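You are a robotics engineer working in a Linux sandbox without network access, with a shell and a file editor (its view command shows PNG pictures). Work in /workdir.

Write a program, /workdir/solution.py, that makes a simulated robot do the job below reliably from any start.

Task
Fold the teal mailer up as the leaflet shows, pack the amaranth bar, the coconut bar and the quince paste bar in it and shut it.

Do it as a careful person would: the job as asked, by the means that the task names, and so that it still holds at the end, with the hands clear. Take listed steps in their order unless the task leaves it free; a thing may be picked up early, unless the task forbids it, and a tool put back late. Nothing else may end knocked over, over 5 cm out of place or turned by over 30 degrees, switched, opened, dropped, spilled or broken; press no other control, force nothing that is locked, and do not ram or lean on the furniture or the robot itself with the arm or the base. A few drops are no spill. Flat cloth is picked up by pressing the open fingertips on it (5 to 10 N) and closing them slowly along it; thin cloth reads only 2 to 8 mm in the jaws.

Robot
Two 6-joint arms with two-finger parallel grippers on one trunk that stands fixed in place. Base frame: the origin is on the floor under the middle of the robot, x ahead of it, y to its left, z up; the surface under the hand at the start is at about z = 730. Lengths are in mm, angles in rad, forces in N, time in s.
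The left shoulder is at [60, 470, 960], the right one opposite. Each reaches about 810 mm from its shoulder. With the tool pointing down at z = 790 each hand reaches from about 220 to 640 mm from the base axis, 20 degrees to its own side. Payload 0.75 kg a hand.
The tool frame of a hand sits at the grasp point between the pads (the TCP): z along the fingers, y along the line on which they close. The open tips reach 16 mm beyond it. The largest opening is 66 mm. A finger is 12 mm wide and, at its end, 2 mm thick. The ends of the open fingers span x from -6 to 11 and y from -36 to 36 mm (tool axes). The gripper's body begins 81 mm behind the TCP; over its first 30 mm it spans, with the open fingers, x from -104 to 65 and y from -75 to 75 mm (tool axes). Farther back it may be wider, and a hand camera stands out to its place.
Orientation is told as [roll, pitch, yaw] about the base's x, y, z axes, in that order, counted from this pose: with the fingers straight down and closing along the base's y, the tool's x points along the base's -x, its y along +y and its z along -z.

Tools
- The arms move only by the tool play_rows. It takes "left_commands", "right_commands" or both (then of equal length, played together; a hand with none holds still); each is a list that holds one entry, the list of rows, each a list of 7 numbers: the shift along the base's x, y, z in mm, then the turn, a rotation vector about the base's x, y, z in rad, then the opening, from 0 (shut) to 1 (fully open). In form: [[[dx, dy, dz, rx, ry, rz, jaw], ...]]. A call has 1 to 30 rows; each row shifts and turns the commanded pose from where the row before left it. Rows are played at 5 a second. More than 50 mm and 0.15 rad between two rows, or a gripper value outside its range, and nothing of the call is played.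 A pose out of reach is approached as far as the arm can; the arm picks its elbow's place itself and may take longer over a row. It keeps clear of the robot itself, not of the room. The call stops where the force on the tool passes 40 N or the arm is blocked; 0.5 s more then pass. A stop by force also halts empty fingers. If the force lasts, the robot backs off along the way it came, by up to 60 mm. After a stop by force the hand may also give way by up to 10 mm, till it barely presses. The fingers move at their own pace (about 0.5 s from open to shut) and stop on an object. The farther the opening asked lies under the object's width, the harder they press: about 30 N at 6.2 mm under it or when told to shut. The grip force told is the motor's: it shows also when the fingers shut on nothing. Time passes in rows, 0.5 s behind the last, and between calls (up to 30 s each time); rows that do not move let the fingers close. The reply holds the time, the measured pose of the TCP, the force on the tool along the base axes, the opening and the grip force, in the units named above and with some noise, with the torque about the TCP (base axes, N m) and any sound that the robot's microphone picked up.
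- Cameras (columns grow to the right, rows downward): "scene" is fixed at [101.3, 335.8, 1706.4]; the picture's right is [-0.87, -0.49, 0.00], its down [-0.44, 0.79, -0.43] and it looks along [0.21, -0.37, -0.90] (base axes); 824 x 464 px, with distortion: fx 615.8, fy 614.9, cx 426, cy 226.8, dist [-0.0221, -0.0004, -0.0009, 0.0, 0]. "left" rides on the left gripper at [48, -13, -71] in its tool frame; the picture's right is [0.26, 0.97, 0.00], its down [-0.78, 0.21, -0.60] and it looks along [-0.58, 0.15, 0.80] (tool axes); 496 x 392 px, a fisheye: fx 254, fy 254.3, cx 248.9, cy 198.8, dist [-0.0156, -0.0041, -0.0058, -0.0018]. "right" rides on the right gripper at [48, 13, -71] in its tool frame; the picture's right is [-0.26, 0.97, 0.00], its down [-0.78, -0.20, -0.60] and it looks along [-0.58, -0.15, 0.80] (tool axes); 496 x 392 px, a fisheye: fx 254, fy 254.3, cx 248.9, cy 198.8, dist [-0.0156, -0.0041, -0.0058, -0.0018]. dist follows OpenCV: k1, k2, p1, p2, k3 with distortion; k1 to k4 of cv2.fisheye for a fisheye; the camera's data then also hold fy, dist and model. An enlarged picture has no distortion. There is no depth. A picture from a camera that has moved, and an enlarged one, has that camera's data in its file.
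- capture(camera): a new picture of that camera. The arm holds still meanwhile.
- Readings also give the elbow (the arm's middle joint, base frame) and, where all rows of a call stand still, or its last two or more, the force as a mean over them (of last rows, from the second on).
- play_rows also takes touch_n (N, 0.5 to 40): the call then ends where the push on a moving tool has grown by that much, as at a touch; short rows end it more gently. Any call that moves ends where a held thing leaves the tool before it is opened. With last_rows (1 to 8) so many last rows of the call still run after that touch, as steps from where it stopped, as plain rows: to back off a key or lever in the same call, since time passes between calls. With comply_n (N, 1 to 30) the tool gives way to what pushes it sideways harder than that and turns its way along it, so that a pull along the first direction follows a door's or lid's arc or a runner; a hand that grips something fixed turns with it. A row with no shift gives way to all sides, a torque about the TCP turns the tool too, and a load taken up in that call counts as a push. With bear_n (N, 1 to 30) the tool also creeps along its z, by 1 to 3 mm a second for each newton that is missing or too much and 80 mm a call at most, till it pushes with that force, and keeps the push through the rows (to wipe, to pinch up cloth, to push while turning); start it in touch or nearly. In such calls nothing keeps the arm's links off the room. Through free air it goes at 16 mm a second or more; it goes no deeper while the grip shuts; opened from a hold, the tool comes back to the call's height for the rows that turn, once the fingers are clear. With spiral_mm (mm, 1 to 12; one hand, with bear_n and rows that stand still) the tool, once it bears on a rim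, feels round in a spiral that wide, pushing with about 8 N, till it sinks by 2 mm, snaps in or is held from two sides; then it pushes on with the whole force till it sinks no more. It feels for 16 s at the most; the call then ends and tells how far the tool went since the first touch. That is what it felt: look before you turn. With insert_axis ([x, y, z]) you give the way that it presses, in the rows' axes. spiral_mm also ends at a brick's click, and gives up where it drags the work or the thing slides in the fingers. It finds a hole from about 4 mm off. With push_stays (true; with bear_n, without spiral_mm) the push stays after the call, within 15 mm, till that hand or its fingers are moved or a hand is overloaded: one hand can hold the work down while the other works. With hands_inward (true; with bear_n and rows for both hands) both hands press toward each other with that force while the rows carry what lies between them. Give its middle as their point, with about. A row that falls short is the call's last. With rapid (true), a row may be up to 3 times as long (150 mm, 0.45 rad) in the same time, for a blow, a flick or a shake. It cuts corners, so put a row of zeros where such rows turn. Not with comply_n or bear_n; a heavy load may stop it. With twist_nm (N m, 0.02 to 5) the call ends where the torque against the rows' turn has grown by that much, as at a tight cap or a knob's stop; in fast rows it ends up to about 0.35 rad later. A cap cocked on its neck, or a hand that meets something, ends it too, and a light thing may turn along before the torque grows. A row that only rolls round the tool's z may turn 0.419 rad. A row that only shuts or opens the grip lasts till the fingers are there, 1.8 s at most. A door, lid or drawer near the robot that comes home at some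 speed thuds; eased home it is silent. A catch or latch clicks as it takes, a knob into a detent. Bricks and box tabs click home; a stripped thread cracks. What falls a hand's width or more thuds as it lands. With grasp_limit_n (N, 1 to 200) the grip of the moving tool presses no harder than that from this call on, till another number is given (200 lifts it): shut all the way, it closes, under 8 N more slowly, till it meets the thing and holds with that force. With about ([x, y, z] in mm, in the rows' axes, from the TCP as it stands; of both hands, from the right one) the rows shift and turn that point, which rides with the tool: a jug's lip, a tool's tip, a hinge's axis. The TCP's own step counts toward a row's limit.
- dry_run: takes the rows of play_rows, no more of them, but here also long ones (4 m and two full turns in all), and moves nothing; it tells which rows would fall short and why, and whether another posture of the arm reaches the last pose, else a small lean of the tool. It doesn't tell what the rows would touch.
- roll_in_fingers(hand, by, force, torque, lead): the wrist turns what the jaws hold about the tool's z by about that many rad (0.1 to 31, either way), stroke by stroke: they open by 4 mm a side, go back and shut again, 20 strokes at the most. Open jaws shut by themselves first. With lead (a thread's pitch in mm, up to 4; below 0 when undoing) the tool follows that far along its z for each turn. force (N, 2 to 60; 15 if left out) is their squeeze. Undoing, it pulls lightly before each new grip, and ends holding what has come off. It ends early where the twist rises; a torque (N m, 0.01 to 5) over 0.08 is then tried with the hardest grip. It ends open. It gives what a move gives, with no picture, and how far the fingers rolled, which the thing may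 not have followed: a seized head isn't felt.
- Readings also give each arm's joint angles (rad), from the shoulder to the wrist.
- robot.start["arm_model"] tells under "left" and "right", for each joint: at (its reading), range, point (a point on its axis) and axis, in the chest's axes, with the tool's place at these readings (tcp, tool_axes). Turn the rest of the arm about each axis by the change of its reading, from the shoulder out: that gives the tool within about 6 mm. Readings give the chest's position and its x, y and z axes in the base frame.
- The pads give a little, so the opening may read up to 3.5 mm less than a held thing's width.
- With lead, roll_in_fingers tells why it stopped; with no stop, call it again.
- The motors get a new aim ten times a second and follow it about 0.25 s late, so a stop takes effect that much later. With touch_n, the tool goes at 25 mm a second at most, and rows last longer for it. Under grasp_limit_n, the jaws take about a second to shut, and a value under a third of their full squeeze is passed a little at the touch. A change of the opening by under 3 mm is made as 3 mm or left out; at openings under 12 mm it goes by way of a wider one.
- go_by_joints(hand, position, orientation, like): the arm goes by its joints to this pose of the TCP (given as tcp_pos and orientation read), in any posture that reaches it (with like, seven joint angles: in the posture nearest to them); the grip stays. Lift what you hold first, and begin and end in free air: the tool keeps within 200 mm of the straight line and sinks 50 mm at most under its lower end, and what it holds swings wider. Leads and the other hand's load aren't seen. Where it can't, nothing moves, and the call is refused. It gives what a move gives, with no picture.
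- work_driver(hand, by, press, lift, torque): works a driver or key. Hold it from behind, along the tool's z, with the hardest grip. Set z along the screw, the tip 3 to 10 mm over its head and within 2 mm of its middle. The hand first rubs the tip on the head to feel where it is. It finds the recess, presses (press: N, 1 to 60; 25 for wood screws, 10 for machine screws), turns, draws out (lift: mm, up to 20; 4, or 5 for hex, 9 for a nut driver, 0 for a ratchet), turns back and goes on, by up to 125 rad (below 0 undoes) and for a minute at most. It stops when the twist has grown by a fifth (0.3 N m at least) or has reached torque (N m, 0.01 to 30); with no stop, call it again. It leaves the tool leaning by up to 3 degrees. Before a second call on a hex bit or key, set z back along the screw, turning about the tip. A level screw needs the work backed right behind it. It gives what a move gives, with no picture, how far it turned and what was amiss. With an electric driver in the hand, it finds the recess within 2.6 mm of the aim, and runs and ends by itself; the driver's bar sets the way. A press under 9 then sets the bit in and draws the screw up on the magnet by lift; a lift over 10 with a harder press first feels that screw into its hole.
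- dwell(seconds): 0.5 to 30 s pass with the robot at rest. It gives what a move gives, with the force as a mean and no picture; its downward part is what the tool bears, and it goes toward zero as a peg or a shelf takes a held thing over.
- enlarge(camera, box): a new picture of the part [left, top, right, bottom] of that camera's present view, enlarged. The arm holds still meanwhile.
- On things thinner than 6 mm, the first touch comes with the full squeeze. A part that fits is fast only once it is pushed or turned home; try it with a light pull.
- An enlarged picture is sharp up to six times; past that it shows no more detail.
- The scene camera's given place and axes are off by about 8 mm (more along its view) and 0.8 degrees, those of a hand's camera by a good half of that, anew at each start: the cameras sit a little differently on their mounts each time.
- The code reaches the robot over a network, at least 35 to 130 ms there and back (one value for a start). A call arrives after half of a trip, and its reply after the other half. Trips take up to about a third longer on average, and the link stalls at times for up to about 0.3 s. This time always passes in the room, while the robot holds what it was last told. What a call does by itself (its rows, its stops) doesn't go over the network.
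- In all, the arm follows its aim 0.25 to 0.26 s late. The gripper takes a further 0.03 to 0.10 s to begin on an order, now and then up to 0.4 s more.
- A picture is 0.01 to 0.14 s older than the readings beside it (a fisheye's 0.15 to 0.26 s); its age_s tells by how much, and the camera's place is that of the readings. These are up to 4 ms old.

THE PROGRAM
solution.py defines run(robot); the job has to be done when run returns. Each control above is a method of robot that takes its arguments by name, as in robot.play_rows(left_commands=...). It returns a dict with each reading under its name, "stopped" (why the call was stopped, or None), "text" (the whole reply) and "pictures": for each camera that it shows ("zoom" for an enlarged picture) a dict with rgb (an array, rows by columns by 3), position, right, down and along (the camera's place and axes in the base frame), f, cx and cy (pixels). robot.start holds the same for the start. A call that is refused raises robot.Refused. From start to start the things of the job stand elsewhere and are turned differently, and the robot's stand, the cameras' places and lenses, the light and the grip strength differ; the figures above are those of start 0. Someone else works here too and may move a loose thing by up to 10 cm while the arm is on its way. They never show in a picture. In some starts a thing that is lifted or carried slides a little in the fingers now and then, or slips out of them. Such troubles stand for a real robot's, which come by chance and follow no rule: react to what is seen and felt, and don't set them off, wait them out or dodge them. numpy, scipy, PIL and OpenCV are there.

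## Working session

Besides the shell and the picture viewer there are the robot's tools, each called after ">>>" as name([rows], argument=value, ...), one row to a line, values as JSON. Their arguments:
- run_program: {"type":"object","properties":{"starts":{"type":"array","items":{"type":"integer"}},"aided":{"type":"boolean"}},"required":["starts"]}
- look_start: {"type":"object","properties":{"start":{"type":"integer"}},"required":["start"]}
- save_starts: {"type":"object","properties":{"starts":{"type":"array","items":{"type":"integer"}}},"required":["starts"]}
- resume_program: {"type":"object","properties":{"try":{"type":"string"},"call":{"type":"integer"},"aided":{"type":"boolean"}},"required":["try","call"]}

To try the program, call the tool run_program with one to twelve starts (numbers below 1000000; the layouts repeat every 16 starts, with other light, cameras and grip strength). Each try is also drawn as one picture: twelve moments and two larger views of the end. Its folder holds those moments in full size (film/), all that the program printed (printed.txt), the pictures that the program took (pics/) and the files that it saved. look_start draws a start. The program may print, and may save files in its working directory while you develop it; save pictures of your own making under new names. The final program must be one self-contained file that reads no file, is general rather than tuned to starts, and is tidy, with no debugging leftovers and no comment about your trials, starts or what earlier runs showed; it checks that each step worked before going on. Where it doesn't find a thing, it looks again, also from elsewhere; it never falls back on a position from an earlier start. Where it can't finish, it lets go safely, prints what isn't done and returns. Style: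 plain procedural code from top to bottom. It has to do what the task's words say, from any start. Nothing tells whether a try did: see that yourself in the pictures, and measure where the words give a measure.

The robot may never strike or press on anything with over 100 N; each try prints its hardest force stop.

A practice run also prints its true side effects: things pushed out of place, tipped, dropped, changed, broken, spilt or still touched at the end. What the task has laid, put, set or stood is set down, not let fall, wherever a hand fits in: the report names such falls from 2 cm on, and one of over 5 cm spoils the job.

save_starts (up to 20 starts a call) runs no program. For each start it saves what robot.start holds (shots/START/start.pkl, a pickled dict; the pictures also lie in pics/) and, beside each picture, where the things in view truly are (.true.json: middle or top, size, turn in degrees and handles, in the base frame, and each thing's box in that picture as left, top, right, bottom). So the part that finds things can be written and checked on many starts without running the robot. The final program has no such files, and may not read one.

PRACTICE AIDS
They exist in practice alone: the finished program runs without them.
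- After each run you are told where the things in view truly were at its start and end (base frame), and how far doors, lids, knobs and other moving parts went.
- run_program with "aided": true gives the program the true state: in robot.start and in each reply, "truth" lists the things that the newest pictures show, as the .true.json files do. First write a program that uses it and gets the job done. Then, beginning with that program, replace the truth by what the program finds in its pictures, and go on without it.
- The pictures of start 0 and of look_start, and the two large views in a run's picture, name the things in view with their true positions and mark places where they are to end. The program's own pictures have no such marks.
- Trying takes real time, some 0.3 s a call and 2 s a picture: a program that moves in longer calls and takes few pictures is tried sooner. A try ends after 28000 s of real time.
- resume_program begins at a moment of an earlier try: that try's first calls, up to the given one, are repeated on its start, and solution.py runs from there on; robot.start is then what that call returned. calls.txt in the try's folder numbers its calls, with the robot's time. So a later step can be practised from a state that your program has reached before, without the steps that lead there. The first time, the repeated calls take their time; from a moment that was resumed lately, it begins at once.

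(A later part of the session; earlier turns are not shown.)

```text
truly, at the start (base frame, mm): teal mailer middle [243.0, -29.0, 731.0], turned -93.0 degrees; amaranth bar middle [468.0, 235.0, 738.0], turned 36.0 degrees; teal mailer inside top [247.0, -29.0, 733.0], turned -93.0 degrees; coconut bar middle [345.0, 233.0, 738.0], turned -76.0 degrees; quince paste bar middle [437.0, 146.0, 738.0], turned -8.0 degrees; teal mailer back wall middle [324.0, -33.0, 731.0], turned to -0.0 degrees (shut 90.0, open 0.0); teal mailer lid middle [404.0, -38.0, 731.0], turned to -0.0 degrees (shut 90.0, open 0.0); teal mailer right lid wing middle [399.0, -131.0, 731.0], turned to 0.0 degrees (shut 90.0, open 0.0); teal mailer right back ear middle [317.0, -136.0, 731.0], turned to 0.0 degrees (shut 90.0, open 0.0); teal mailer left lid wing middle [409.0, 56.0, 731.0], turned to 0.0 degrees (shut 90.0, open 0.0); teal mailer left back ear middle [328.0, 69.0, 731.0], turned to 0.0 degrees (shut 90.0, open 0.0); teal mailer tuck flap middle [479.0, -42.0, 731.0], turned to -0.0 degrees (shut 90.0, open 0.0); teal mailer right outer wall middle [237.0, -142.0, 731.0], turned to -0.0 degrees (shut 90.0, open 0.0); teal mailer left outer wall middle [249.0, 84.0, 731.0], turned to -0.0 degrees (shut 90.0, open 0.0); teal mailer right wall top middle [236.0, -175.0, 731.0], turned to -0.0 degrees (shut 90.0, open 0.0); teal mailer left wall top middle [251.0, 117.0, 731.0], turned to -0.0 degrees (shut 90.0, open 0.0)
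truly, at the end (base frame, mm): teal mailer middle [379.0, -31.0, 731.0], turned -90.0 degrees; amaranth bar middle [380.0, -37.0, 757.0], turned -90.0 degrees; teal mailer inside top [383.0, -31.0, 733.0], turned -90.0 degrees; coconut bar middle [378.0, -33.0, 773.0], turned -90.0 degrees; quince paste bar middle [378.0, -35.0, 741.0], turned -90.0 degrees; folded t-shirt middle [333.0, -385.0, 761.0], turned -89.0 degrees; folded t-shirt middle [325.0, -393.0, 740.0], turned -91.0 degrees; teal mailer right wall top middle [379.0, -111.0, 791.0], turned to 83.6 degrees (shut 90.0, open 0.0); teal mailer left wall top middle [380.0, 49.0, 791.0], turned to 81.0 degrees (shut 90.0, open 0.0); teal mailer right outer wall middle [379.0, -115.0, 761.0], turned to 89.6 degrees (shut 90.0, open 0.0); teal mailer right front ear middle [349.0, -111.0, 760.0], turned to 89.4 degrees (shut 90.0, open 0.0); teal mailer right inner wall middle [379.0, -108.0, 763.0], turned to 95.7 degrees (shut 90.0, open 0.0); teal mailer right lid wing middle [380.0, -101.0, 767.0], turned to 96.6 degrees (shut 90.0, open 0.0); teal mailer right back ear middle [407.0, -111.0, 759.0], turned to 89.5 degrees (shut 90.0, open 0.0); teal mailer left outer wall middle [380.0, 52.0, 761.0], turned to 89.6 degrees (shut 90.0, open 0.0); teal mailer left front ear middle [350.0, 49.0, 760.0], turned to 89.4 degrees (shut 90.0, open 0.0)
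truly, parts that move: teal mailer back wall turns from 90 (shut) to 0 (open) degrees: -0 at the start, -0 to 93.7 on the way, 91.3 at the end; teal mailer lid turns from 90 (shut) to 0 (open) degrees: -0 at the start, -81.8 to 91.4 on the way, 91.3 at the end; teal mailer right lid wing turns from 90 (shut) to 0 (open) degrees: 0 at the start, 0 to 161.5 on the way, 96.6 at the end; teal mailer right back ear turns from 90 (shut) to 0 (open) degrees: 0 at the start, -1.1 to 146.4 on the way, 89.5 at the end; teal mailer left lid wing turns from 90 (shut) to 0 (open) degrees: 0 at the start, 0 to 158.7 on the way, 94.7 at the end; teal mailer left back ear turns from 90 (shut) to 0 (open) degrees: 0 at the start, -7.5 to 154.5 on the way, 89.5 at the end; teal mailer tuck flap turns from 90 (shut) to 0 (open) degrees: -0 at the start, -0 to 142.1 on the way, 88.2 at the end; teal mailer right outer wall turns from 90 (shut) to 0 (open) degrees: -0 at the start, -0 to 90.5 on the way, 89.6 at the end
make room on the table: a move was cut short (stopped in row 3 (left hand): the held thing left the tool; the commanded pose is now the measured one)

start 273: the program ran to its end; ended at 1233 s after 596 calls; force stops 0; side effects: none; picture: runs/098_start273/film.png
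truly, at the start (base frame, mm): teal mailer middle [412.0, -172.0, 731.0], turned -144.0 degrees; amaranth bar middle [414.0, 87.0, 738.0], turned -7.0 degrees; teal mailer inside top [414.0, -175.0, 733.0], turned -144.0 degrees; coconut bar middle [298.0, 120.0, 738.0], turned 11.0 degrees; quince paste bar middle [559.0, 105.0, 738.0], turned -37.0 degrees; teal mailer right outer wall middle [320.0, -238.0, 731.0], turned to -0.0 degrees (shut 90.0, open 0.0); teal mailer right wall top middle [294.0, -257.0, 731.0], turned to -0.0 degrees (shut 90.0, open 0.0); teal mailer right front ear middle [282.0, -167.0, 731.0], turned to -0.0 degrees (shut 90.0, open 0.0); teal mailer right back ear middle [375.0, -296.0, 731.0], turned to 0.0 degrees (shut 90.0, open 0.0); teal mailer front wall middle [365.0, -106.0, 731.0], turned to 0.0 degrees (shut 90.0, open 0.0); teal mailer back wall middle [459.0, -238.0, 731.0], turned to -0.0 degrees (shut 90.0, open 0.0); teal mailer right inner wall middle [268.0, -276.0, 731.0], turned to -0.0 degrees (shut 90.0, open 0.0); teal mailer right lid wing middle [430.0, -357.0, 731.0], turned to 0.0 degrees (shut 90.0, open 0.0); teal mailer lid middle [506.0, -302.0, 731.0], turned to -0.0 degrees (shut 90.0, open 0.0); teal mailer left outer wall middle [504.0, -106.0, 731.0], turned to -0.0 degrees (shut 90.0, open 0.0); teal mailer left front ear middle [448.0, -47.0, 731.0], turned to -0.0 degrees (shut 90.0, open 0.0)
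truly, at the end (base frame, mm): teal mailer middle [374.0, -38.0, 731.0], turned -90.0 degrees; amaranth bar middle [375.0, -47.0, 773.0], turned -90.0 degrees; teal mailer inside top [378.0, -38.0, 733.0], turned -90.0 degrees; coconut bar middle [372.0, -46.0, 741.0], turned -90.0 degrees; quince paste bar middle [372.0, -43.0, 757.0], turned -90.0 degrees; folded t-shirt middle [383.0, -485.0, 761.0], turned -89.0 degrees; teal mailer right wall top middle [374.0, -118.0, 791.0], turned to 82.1 degrees (shut 90.0, open 0.0); teal mailer left wall top middle [375.0, 42.0, 791.0], turned to 85.3 degrees (shut 90.0, open 0.0); folded t-shirt middle [375.0, -493.0, 740.0], turned -91.0 degrees; teal mailer right outer wall middle [374.0, -122.0, 761.0], turned to 89.6 degrees (shut 90.0, open 0.0); teal mailer right front ear middle [344.0, -118.0, 760.0], turned to 89.4 degrees (shut 90.0, open 0.0); teal mailer right inner wall middle [374.0, -114.0, 763.0], turned to 97.2 degrees (shut 90.0, open 0.0); teal mailer right lid wing middle [375.0, -108.0, 767.0], turned to 95.1 degrees (shut 90.0, open 0.0); teal mailer right back ear middle [402.0, -118.0, 759.0], turned to 89.5 degrees (shut 90.0, open 0.0); teal mailer left outer wall middle [375.0, 46.0, 761.0], turned to 89.5 degrees (shut 90.0, open 0.0); teal mailer left front ear middle [345.0, 42.0, 760.0], turned to 89.4 degrees (shut 90.0, open 0.0)
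truly, parts that move: teal mailer right outer wall turns from 90 (shut) to 0 (open) degrees: -0 at the start, -0 to 90.5 on the way, 89.6 at the end; teal mailer right wall top turns from 90 (shut) to 0 (open) degrees: -0 at the start, -0.7 to 98.5 on the way, 82.1 at the end; teal mailer right front ear turns from 90 (shut) to 0 (open) degrees: -0 at the start, -9.9 to 144.2 on the way, 89.4 at the end; teal mailer right back ear turns from 90 (shut) to 0 (open) degrees: 0 at the start, -1.2 to 146.7 on the way, 89.5 at the end; teal mailer front wall turns from 90 (shut) to 0 (open) degrees: 0 at the start, 0 to 139.6 on the way, 89.1 at the end; teal mailer back wall turns from 90 (shut) to 0 (open) degrees: -0 at the start, -0 to 93.7 on the way, 90.7 at the end; teal mailer right inner wall turns from 90 (shut) to 0 (open) degrees: -0 at the start, -0 to 108.9 on the way, 97.2 at the end; teal mailer right lid wing turns from 90 (shut) to 0 (open) degrees: 0 at the start, 0 to 159.1 on the way, 95.1 at the end
make room on the table: the quince paste bar has been moved

start 274: the program ran to its end; ended at 1300 s after 596 calls; force stops 0; side effects: none; picture: runs/098_start274/film.png
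truly, at the start (base frame, mm): teal mailer middle [337.0, -115.0, 731.0], turned -56.0 degrees; amaranth bar middle [429.0, 137.0, 738.0], turned 8.0 degrees; teal mailer inside top [340.0, -113.0, 733.0], turned -56.0 degrees; coconut bar middle [301.0, 150.0, 738.0], turned 9.0 degrees; quince paste bar middle [605.0, 141.0, 738.0], turned -95.0 degrees; teal mailer left lid wing middle [418.0, 52.0, 731.0], turned to 0.0 degrees (shut 90.0, open 0.0); teal mailer left back ear middle [345.0, 14.0, 731.0], turned to 0.0 degrees (shut 90.0, open 0.0); teal mailer back wall middle [404.0, -70.0, 731.0], turned to -0.0 degrees (shut 90.0, open 0.0); teal mailer front wall middle [270.0, -160.0, 731.0], turned to 0.0 degrees (shut 90.0, open 0.0); teal mailer left inner wall middle [237.0, 33.0, 731.0], turned to -0.0 degrees (shut 90.0, open 0.0); teal mailer left outer wall middle [274.0, -21.0, 731.0], turned to -0.0 degrees (shut 90.0, open 0.0); teal mailer left wall top middle [255.0, 6.0, 731.0], turned to -0.0 degrees (shut 90.0, open 0.0); teal mailer right outer wall middle [400.0, -209.0, 731.0], turned to -0.0 degrees (shut 90.0, open 0.0); teal mailer left front ear middle [213.0, -74.0, 731.0], turned to -0.0 degrees (shut 90.0, open 0.0); teal mailer right back ear middle [460.0, -156.0, 731.0], turned to 0.0 degrees (shut 90.0, open 0.0); teal mailer right front ear middle [328.0, -244.0, 731.0], turned to -0.0 degrees (shut 90.0, open 0.0)
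truly, at the end (base frame, mm): teal mailer middle [370.0, -33.0, 731.0], turned -88.0 degrees; amaranth bar middle [369.0, -38.0, 757.0], turned -88.0 degrees; teal mailer inside top [374.0, -32.0, 733.0], turned -88.0 degrees; coconut bar middle [370.0, -38.0, 741.0], turned -88.0 degrees; quince paste bar middle [369.0, -41.0, 773.0], turned -88.0 degrees; folded t-shirt middle [383.0, -435.0, 761.0], turned -89.0 degrees; folded t-shirt middle [375.0, -443.0, 740.0], turned -91.0 degrees; teal mailer right wall top middle [372.0, -113.0, 791.0], turned to 84.6 degrees (shut 90.0, open 0.0); teal mailer left wall top middle [368.0, 48.0, 791.0], turned to 85.5 degrees (shut 90.0, open 0.0); teal mailer right outer wall middle [372.0, -116.0, 761.0], turned to 89.5 degrees (shut 90.0, open 0.0); teal mailer right front ear middle [343.0, -113.0, 760.0], turned to 89.4 degrees (shut 90.0, open 0.0); teal mailer right inner wall middle [372.0, -109.0, 762.0], turned to 94.7 degrees (shut 90.0, open 0.0); teal mailer left outer wall middle [368.0, 51.0, 761.0], turned to 89.5 degrees (shut 90.0, open 0.0); teal mailer right lid wing middle [373.0, -100.0, 767.0], turned to 101.1 degrees (shut 90.0, open 0.0); teal mailer left front ear middle [338.0, 47.0, 760.0], turned to 89.4 degrees (shut 90.0, open 0.0); teal mailer right back ear middle [400.0, -112.0, 759.0], turned to 89.5 degrees (shut 90.0, open 0.0)
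truly, parts that move: teal mailer left lid wing turns from 90 (shut) to 0 (open) degrees: 0 at the start, 0 to 157.7 on the way, 94.3 at the end; teal mailer left back ear turns from 90 (shut) to 0 (open) degrees: 0 at the start, -8.1 to 154.8 on the way, 89.5 at the end; teal mailer back wall turns from 90 (shut) to 0 (open) degrees: -0 at the start, -0 to 94.2 on the way, 91.3 at the end; teal mailer front wall turns from 90 (shut) to 0 (open) degrees: 0 at the start, 0 to 138.1 on the way, 89.1 at the end; teal mailer left inner wall turns from 90 (shut) to 0 (open) degrees: -0 at the start, -0 to 109.3 on the way, 93.8 at the end; teal mailer left outer wall turns from 90 (shut) to 0 (open) degrees: -0 at the start, -0 to 90.6 on the way, 89.5 at the end; teal mailer left wall top turns from 90 (shut) to 0 (open) degrees: -0 at the start, -0.1 to 91.5 on the way, 85.5 at the end; teal mailer right outer wall turns from 90 (shut) to 0 (open) degrees: -0 at the start, -0 to 90.5 on the way, 89.5 at the end

start 275: the program ran to its end; ended at 1230 s after 573 calls; force stops 0; side effects: none; picture: runs/098_start275/film.png
truly, at the start (base frame, mm): teal mailer middle [348.0, -111.0, 731.0], turned -68.0 degrees; amaranth bar middle [469.0, 162.0, 738.0], turned -83.0 degrees; teal mailer inside top [352.0, -110.0, 733.0], turned -68.0 degrees; coconut bar middle [371.0, 143.0, 738.0], turned 134.0 degrees; quince paste bar middle [570.0, 153.0, 738.0], turned 21.0 degrees; teal mailer front wall middle [274.0, -142.0, 731.0], turned to 0.0 degrees (shut 90.0, open 0.0); teal mailer right front ear middle [314.0, -236.0, 731.0], turned to -0.0 degrees (shut 90.0, open 0.0); teal mailer right outer wall middle [391.0, -216.0, 731.0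], turned to -0.0 degrees (shut 90.0, open 0.0); teal mailer left inner wall middle [281.0, 54.0, 731.0], turned to -0.0 degrees (shut 90.0, open 0.0); teal mailer back wall middle [424.0, -80.0, 731.0], turned to -0.0 degrees (shut 90.0, open 0.0); teal mailer left front ear middle [236.0, -46.0, 731.0], turned to -0.0 degrees (shut 90.0, open 0.0); teal mailer right wall top middle [404.0, -246.0, 731.0], turned to -0.0 degrees (shut 90.0, open 0.0); teal mailer left outer wall middle [306.0, -6.0, 731.0], turned to -0.0 degrees (shut 90.0, open 0.0); teal mailer left back ear middle [383.0, 14.0, 731.0], turned to 0.0 degrees (shut 90.0, open 0.0); teal mailer left wall top middle [293.0, 24.0, 731.0], turned to -0.0 degrees (shut 90.0, open 0.0); teal mailer right back ear middle [461.0, -176.0, 731.0], turned to 0.0 degrees (shut 90.0, open 0.0)
truly, at the end (base frame, mm): teal mailer middle [374.0, -35.0, 731.0], turned -90.0 degrees; amaranth bar middle [372.0, -44.0, 757.0], turned -91.0 degrees; teal mailer inside top [378.0, -35.0, 733.0], turned -90.0 degrees; coconut bar middle [374.0, -37.0, 741.0], turned 89.0 degrees; quince paste bar middle [373.0, -41.0, 773.0], turned -90.0 degrees; folded t-shirt middle [383.0, -435.0, 761.0], turned -89.0 degrees; folded t-shirt middle [375.0, -443.0, 740.0], turned -91.0 degrees; teal mailer right wall top middle [373.0, -116.0, 791.0], turned to 85.3 degrees (shut 90.0, open 0.0); teal mailer left wall top middle [374.0, 45.0, 791.0], turned to 86.3 degrees (shut 90.0, open 0.0); teal mailer right outer wall middle [373.0, -119.0, 761.0], turned to 89.5 degrees (shut 90.0, open 0.0); teal mailer right front ear middle [344.0, -115.0, 760.0], turned to 89.4 degrees (shut 90.0, open 0.0); teal mailer right inner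 wall middle [373.0, -112.0, 762.0], turned to 94.0 degrees (shut 90.0, open 0.0); teal mailer right lid wing middle [374.0, -104.0, 767.0], turned to 98.3 degrees (shut 90.0, open 0.0); teal mailer right back ear middle [402.0, -116.0, 759.0], turned to 89.5 degrees (shut 90.0, open 0.0); teal mailer left outer wall middle [374.0, 48.0, 761.0], turned to 89.5 degrees (shut 90.0, open 0.0); teal mailer left inner wall middle [374.0, 41.0, 762.0], turned to 93.0 degrees (shut 90.0, open 0.0)
truly, parts that move: teal mailer front wall turns from 90 (shut) to 0 (open) degrees: 0 at the start, 0 to 138.4 on the way, 89.1 at the end; teal mailer right front ear turns from 90 (shut) to 0 (open) degrees: -0 at the start, -7.4 to 145.7 on the way, 89.4 at the end; teal mailer right outer wall turns from 90 (shut) to 0 (open) degrees: -0 at the start, -0 to 90.5 on the way, 89.5 at the end; teal mailer left inner wall turns from 90 (shut) to 0 (open) degrees: -0 at the start, -0 to 110 on the way, 93 at the end; teal mailer back wall turns from 90 (shut) to 0 (open) degrees: -0 at the start, -0 to 94.9 on the way, 91.3 at the end; teal mailer left front ear turns from 90 (shut) to 0 (open) degrees: -0 at the start, -7.4 to 153.5 on the way, 90.1 at the end; teal mailer right wall top turns from 90 (shut) to 0 (open) degrees: -0 at the start, -0.4 to 98.6 on the way, 85.3 at the end; teal mailer left outer wall turns from 90 (shut) to 0 (open) degrees: -0 at the start, -0 to 91 on the way, 89.5 at the end
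pack the first bar: the quince paste bar has been moved
```

```bash
cd /workdir; cat dev/pic2.py; ls runs/098_start264/pics | grep -v json | tail -40; cat runs/098_start264/printed.txt; echo ---; cat runs/098_start272/printed.txt; for s in 264 265 266 267 268 269 270 271 272 273 274 275; do echo $s $(grep -ci "not done" runs/098_start$s/printed.txt); done
```

```text
# usage: pic2.py RUN cols width first last  (file numbers)
import sys,glob
from PIL import Image, ImageDraw
run=sorted(glob.glob(f'/workdir/runs/{sys.argv[1]}*'))[-1]; cols=int(sys.argv[2]); w=int(sys.argv[3])
num=lambda f:int(f.split('/')[-1].split('_')[0])
P=sorted(glob.glob(run+'/pics/*.png'),key=num)
if len(sys.argv)==6 and sys.argv[5].startswith('+'): fs=[f for f in P if num(f)>=int(sys.argv[4])][:int(sys.argv[5])]
else: fs=[f for f in P if str(num(f)) in sys.argv[4:]]
ims=[Image.open(f).convert('RGB') for f in fs]; ims=[i.resize((w,round(i.height*w/i.width)),Image.LANCZOS) for i in ims]
h=max(i.height for i in ims); W=Image.new('RGB',(w*cols,h*((len(ims)+cols-1)//cols)))
for k,(i,f) in enumerate(zip(ims,fs)):
    ImageDraw.Draw(i).text((3,3),f.split('/')[-1][:-4],fill=(255,0,0),font_size=14); W.paste(i,(k%cols*w,k//cols*h))
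W.save('/tmp/a.png'); print(W.size)
382_left.png
392_right.png
400_right.png
406_right.png
409_right.png
435_right.png
442_right.png
448_right.png
457_right.png
463_left.png
469_left.png
473_left.png
479_left.png
493_left.png
496_left.png
498_left.png
500_left.png
502_left.png
515_left.png
519_left.png
523_left.png
525_left.png
527_left.png
529_left.png
543_left.png
547_left.png
550_left.png
552_left.png
554_left.png
556_left.png
571_left.png
575_left.png
580_right.png
585_right.png
588_right.png
598_scene.png
599_zoom.png
603_left.png
609_right.png
628_right.png
shut the lid: the left fingers have slipped off the wall
---
make room on the table: a move was cut short (stopped in row 3 (left hand): the held thing left the tool; the commanded pose is now the measured one)
264 0
265 0
266 0
267 0
268 0
269 0
270 0
271 0
272 0
273 0
274 0
275 0
```

View /workdir/runs/098_start264/film.png

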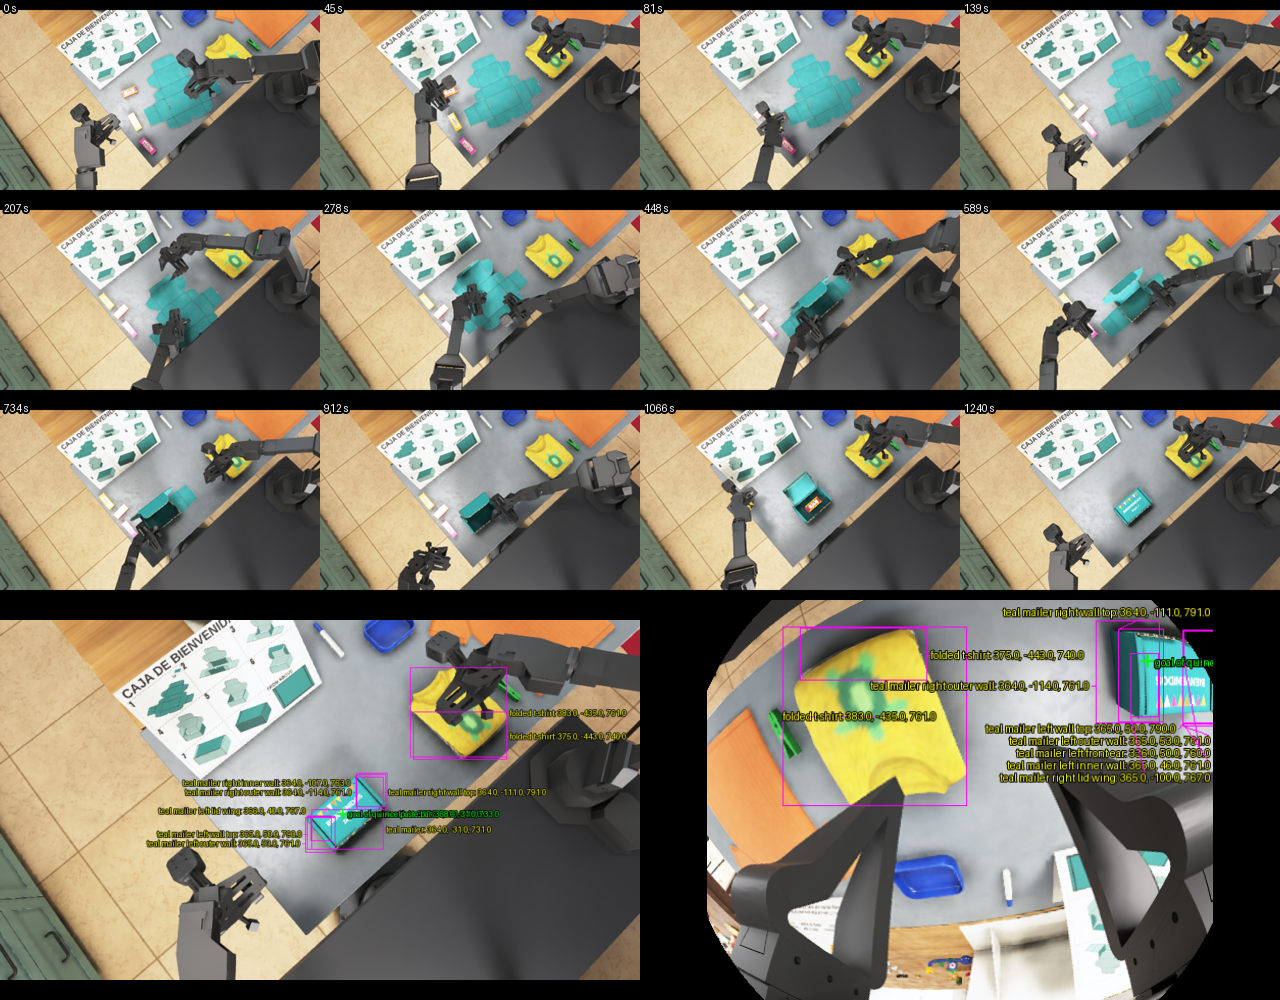

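```bash
cd /workdir; python3 dev/pic2.py 098_start264 3 420 515 519 543 547 571 575 599 603 609; cp /tmp/a.png /tmp/a264.png; grep -n -i "left the tool" runs/098_start272/calls.txt | cut -c1-300; ls runs/098_start272/pics | grep -v json | head -40 | tr '\n' ' '; sed -n 1,70p runs/098_start272/calls.txt | cut -c1-170
```

```text
(1260, 996)
000_left.png 000_right.png 000_scene.png 004_scene.png 005_zoom.png 008_left.png 011_left.png 013_left.png 017_right.png 020_right.png 022_right.png 026_scene.png 027_zoom.png 031_left.png 033_left.png 036_left.png 038_left.png 041_left.png 043_left.png 058_left.png 061_left.png 063_left.png 066_left.png 069_left.png 071_left.png 087_scene.png 088_zoom.png 091_left.png 094_left.png 096_left.png 099_left.png 101_left.png 104_left.png 118_left.png 120_left.png 123_left.png 125_left.png 135_scene.png 136_zoom.png 139_left.png 1 1.3 s go_by_joints
2 3.6 s go_by_joints
3 5.0 s play_rows
4 5.1 s capture
5 6.0 s enlarge
6 6.9 s play_rows
7 9.3 s play_rows
8 9.7 s capture
9 12.8 s play_rows
10 13.2 s capture
11 17.0 s play_rows
12 17.3 s capture
13 19.8 s play_rows
14 21.8 s play_rows
15 22.1 s capture
16 25.7 s play_rows
17 26.0 s capture
18 30.2 s play_rows
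19 30.6 s capture
20 32.9 s play_rows
21 33.7 s play_rows
22 33.8 s capture
23 34.7 s enlarge
24 35.6 s play_rows
25 39.2 s play_rows
26 39.6 s capture
27 42.6 s play_rows
28 42.9 s capture
29 47.4 s play_rows
30 47.8 s capture
31 50.9 s play_rows
32 51.3 s capture
33 55.2 s play_rows
34 55.6 s capture
35 57.9 s play_rows
36 58.2 s capture
37 59.3 s play_rows
38 60.5 s play_rows
39 61.3 s play_rows
40 63.3 s play_rows
41 64.5 s play_rows
42 67.6 s play_rows
43 68.8 s play_rows
44 69.8 s play_rows
45 71.2 s play_rows
46 73.5 s play_rows
47 75.3 s play_rows
48 75.7 s capture
49 78.8 s play_rows
50 79.1 s capture
51 83.5 s play_rows
52 83.9 s capture
53 87.0 s play_rows
54 87.3 s capture
55 90.9 s play_rows
56 91.3 s capture
57 93.2 s play_rows
58 93.6 s capture
59 94.6 s play_rows
60 96.4 s play_rows
61 97.2 s play_rows
62 98.0 s play_rows
63 100.0 s play_rows
64 102.2 s play_rows
65 103.0 s go_by_joints
66 103.8 s go_by_joints
67 105.2 s play_rows
68 107.0 s play_rows
69 109.6 s play_rows
70 110.5 s play_rows
```

View /tmp/a264.png

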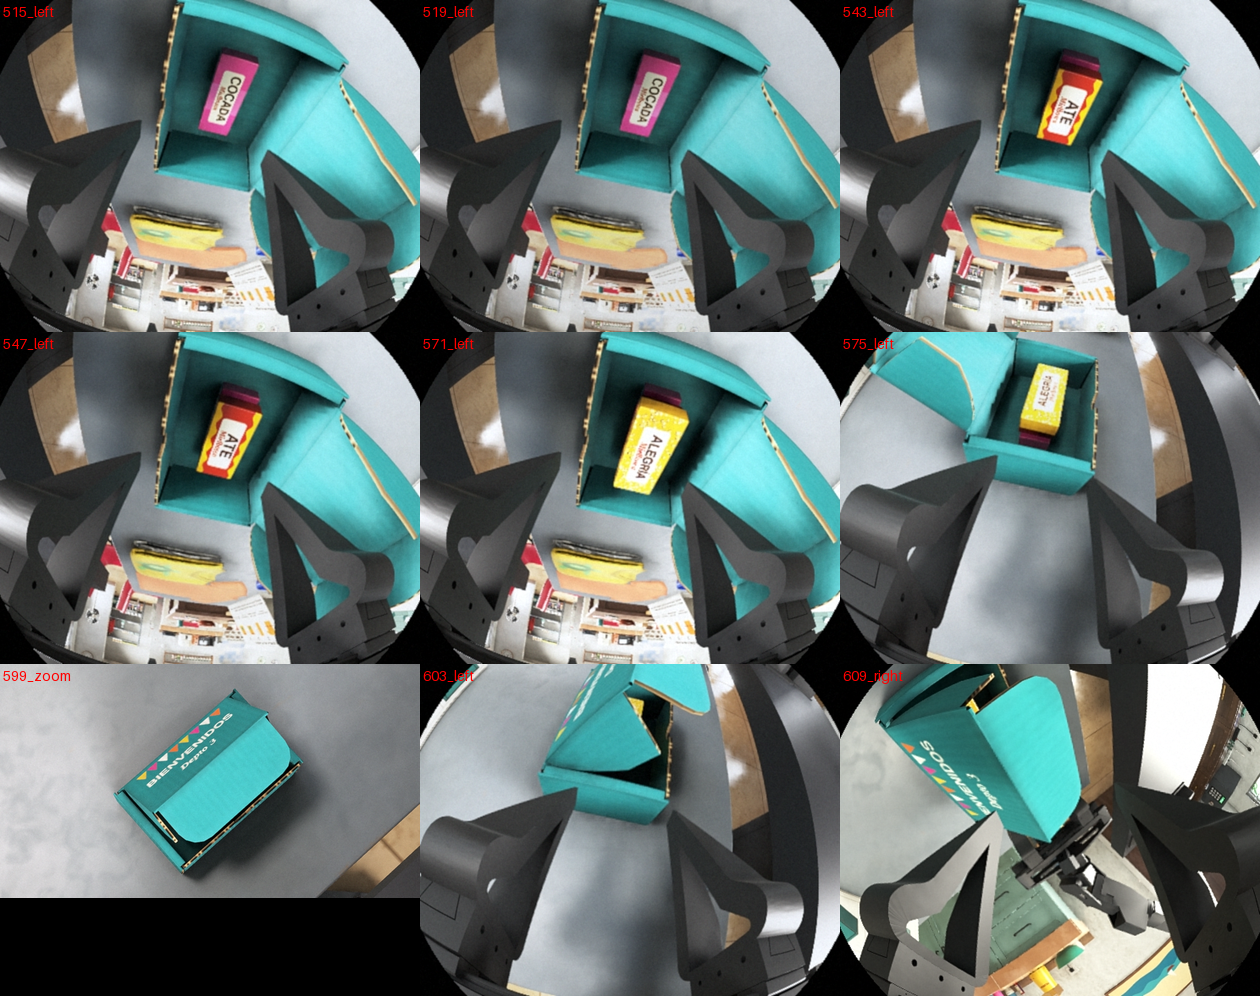

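View /workdir/runs/098_start272/film.png

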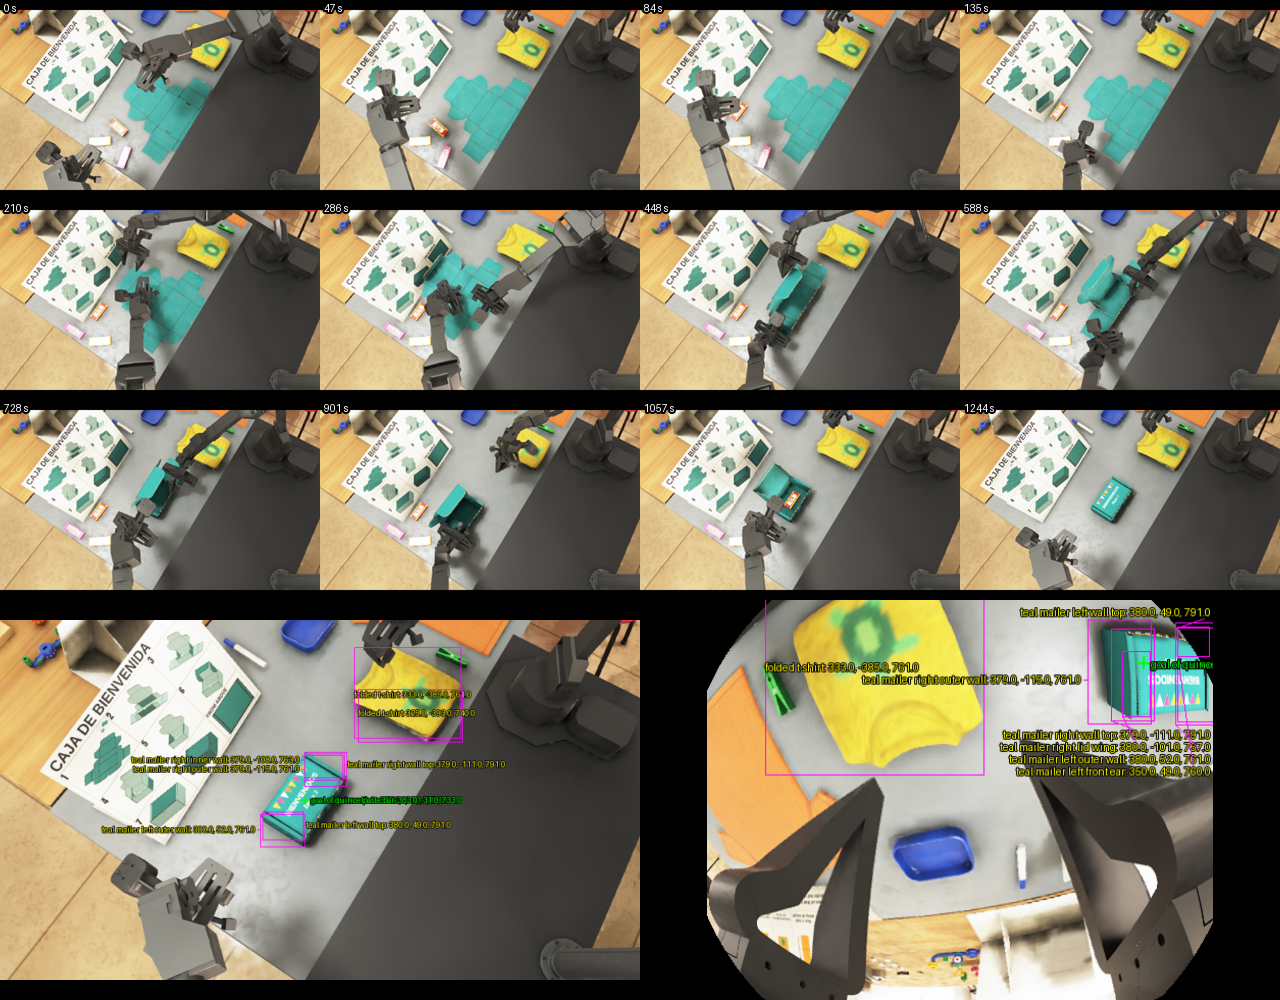

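```bash
cd /workdir; cmp solution.py runs/098_start275/solution.py && cmp solution.py runs/097_start252/solution.py && echo same; grep -H . runs/097_*/printed.txt runs/098_*/printed.txt | cut -c1-200; grep -nE "open\(|pickle|truth|imwrite|np\.load|np\.save" solution.py | head
```

```text
same
runs/097_start252/printed.txt:pack the third bar: the fingers do not get down beside the quince paste bar
runs/097_start256/printed.txt:pack the third bar: a move was cut short (stopped in row 6 (left hand): the held thing left the tool; the commanded pose is now the measured one)
runs/097_start258/printed.txt:make room on the table: a move was cut short (stopped in row 3 (left hand): the held thing left the tool; the commanded pose is now the measured one)
runs/097_start258/printed.txt:shut the lid: the left fingers have slipped off the wall
runs/097_start259/printed.txt:pack the first bar: a move was cut short (stopped in row 6 (left hand): the held thing left the tool; the commanded pose is now the measured one)
runs/097_start262/printed.txt:pack the first bar: the quince paste bar has been moved
runs/097_start263/printed.txt:shut the lid: the left fingers have slipped off the wall
runs/098_start264/printed.txt:shut the lid: the left fingers have slipped off the wall
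runs/098_start270/printed.txt:make room on the table: the amaranth bar has been moved
runs/098_start272/printed.txt:make room on the table: a move was cut short (stopped in row 3 (left hand): the held thing left the tool; the commanded pose is now the measured one)
runs/098_start273/printed.txt:make room on the table: the quince paste bar has been moved
runs/098_start275/printed.txt:pack the first bar: the quince paste bar has been moved
```

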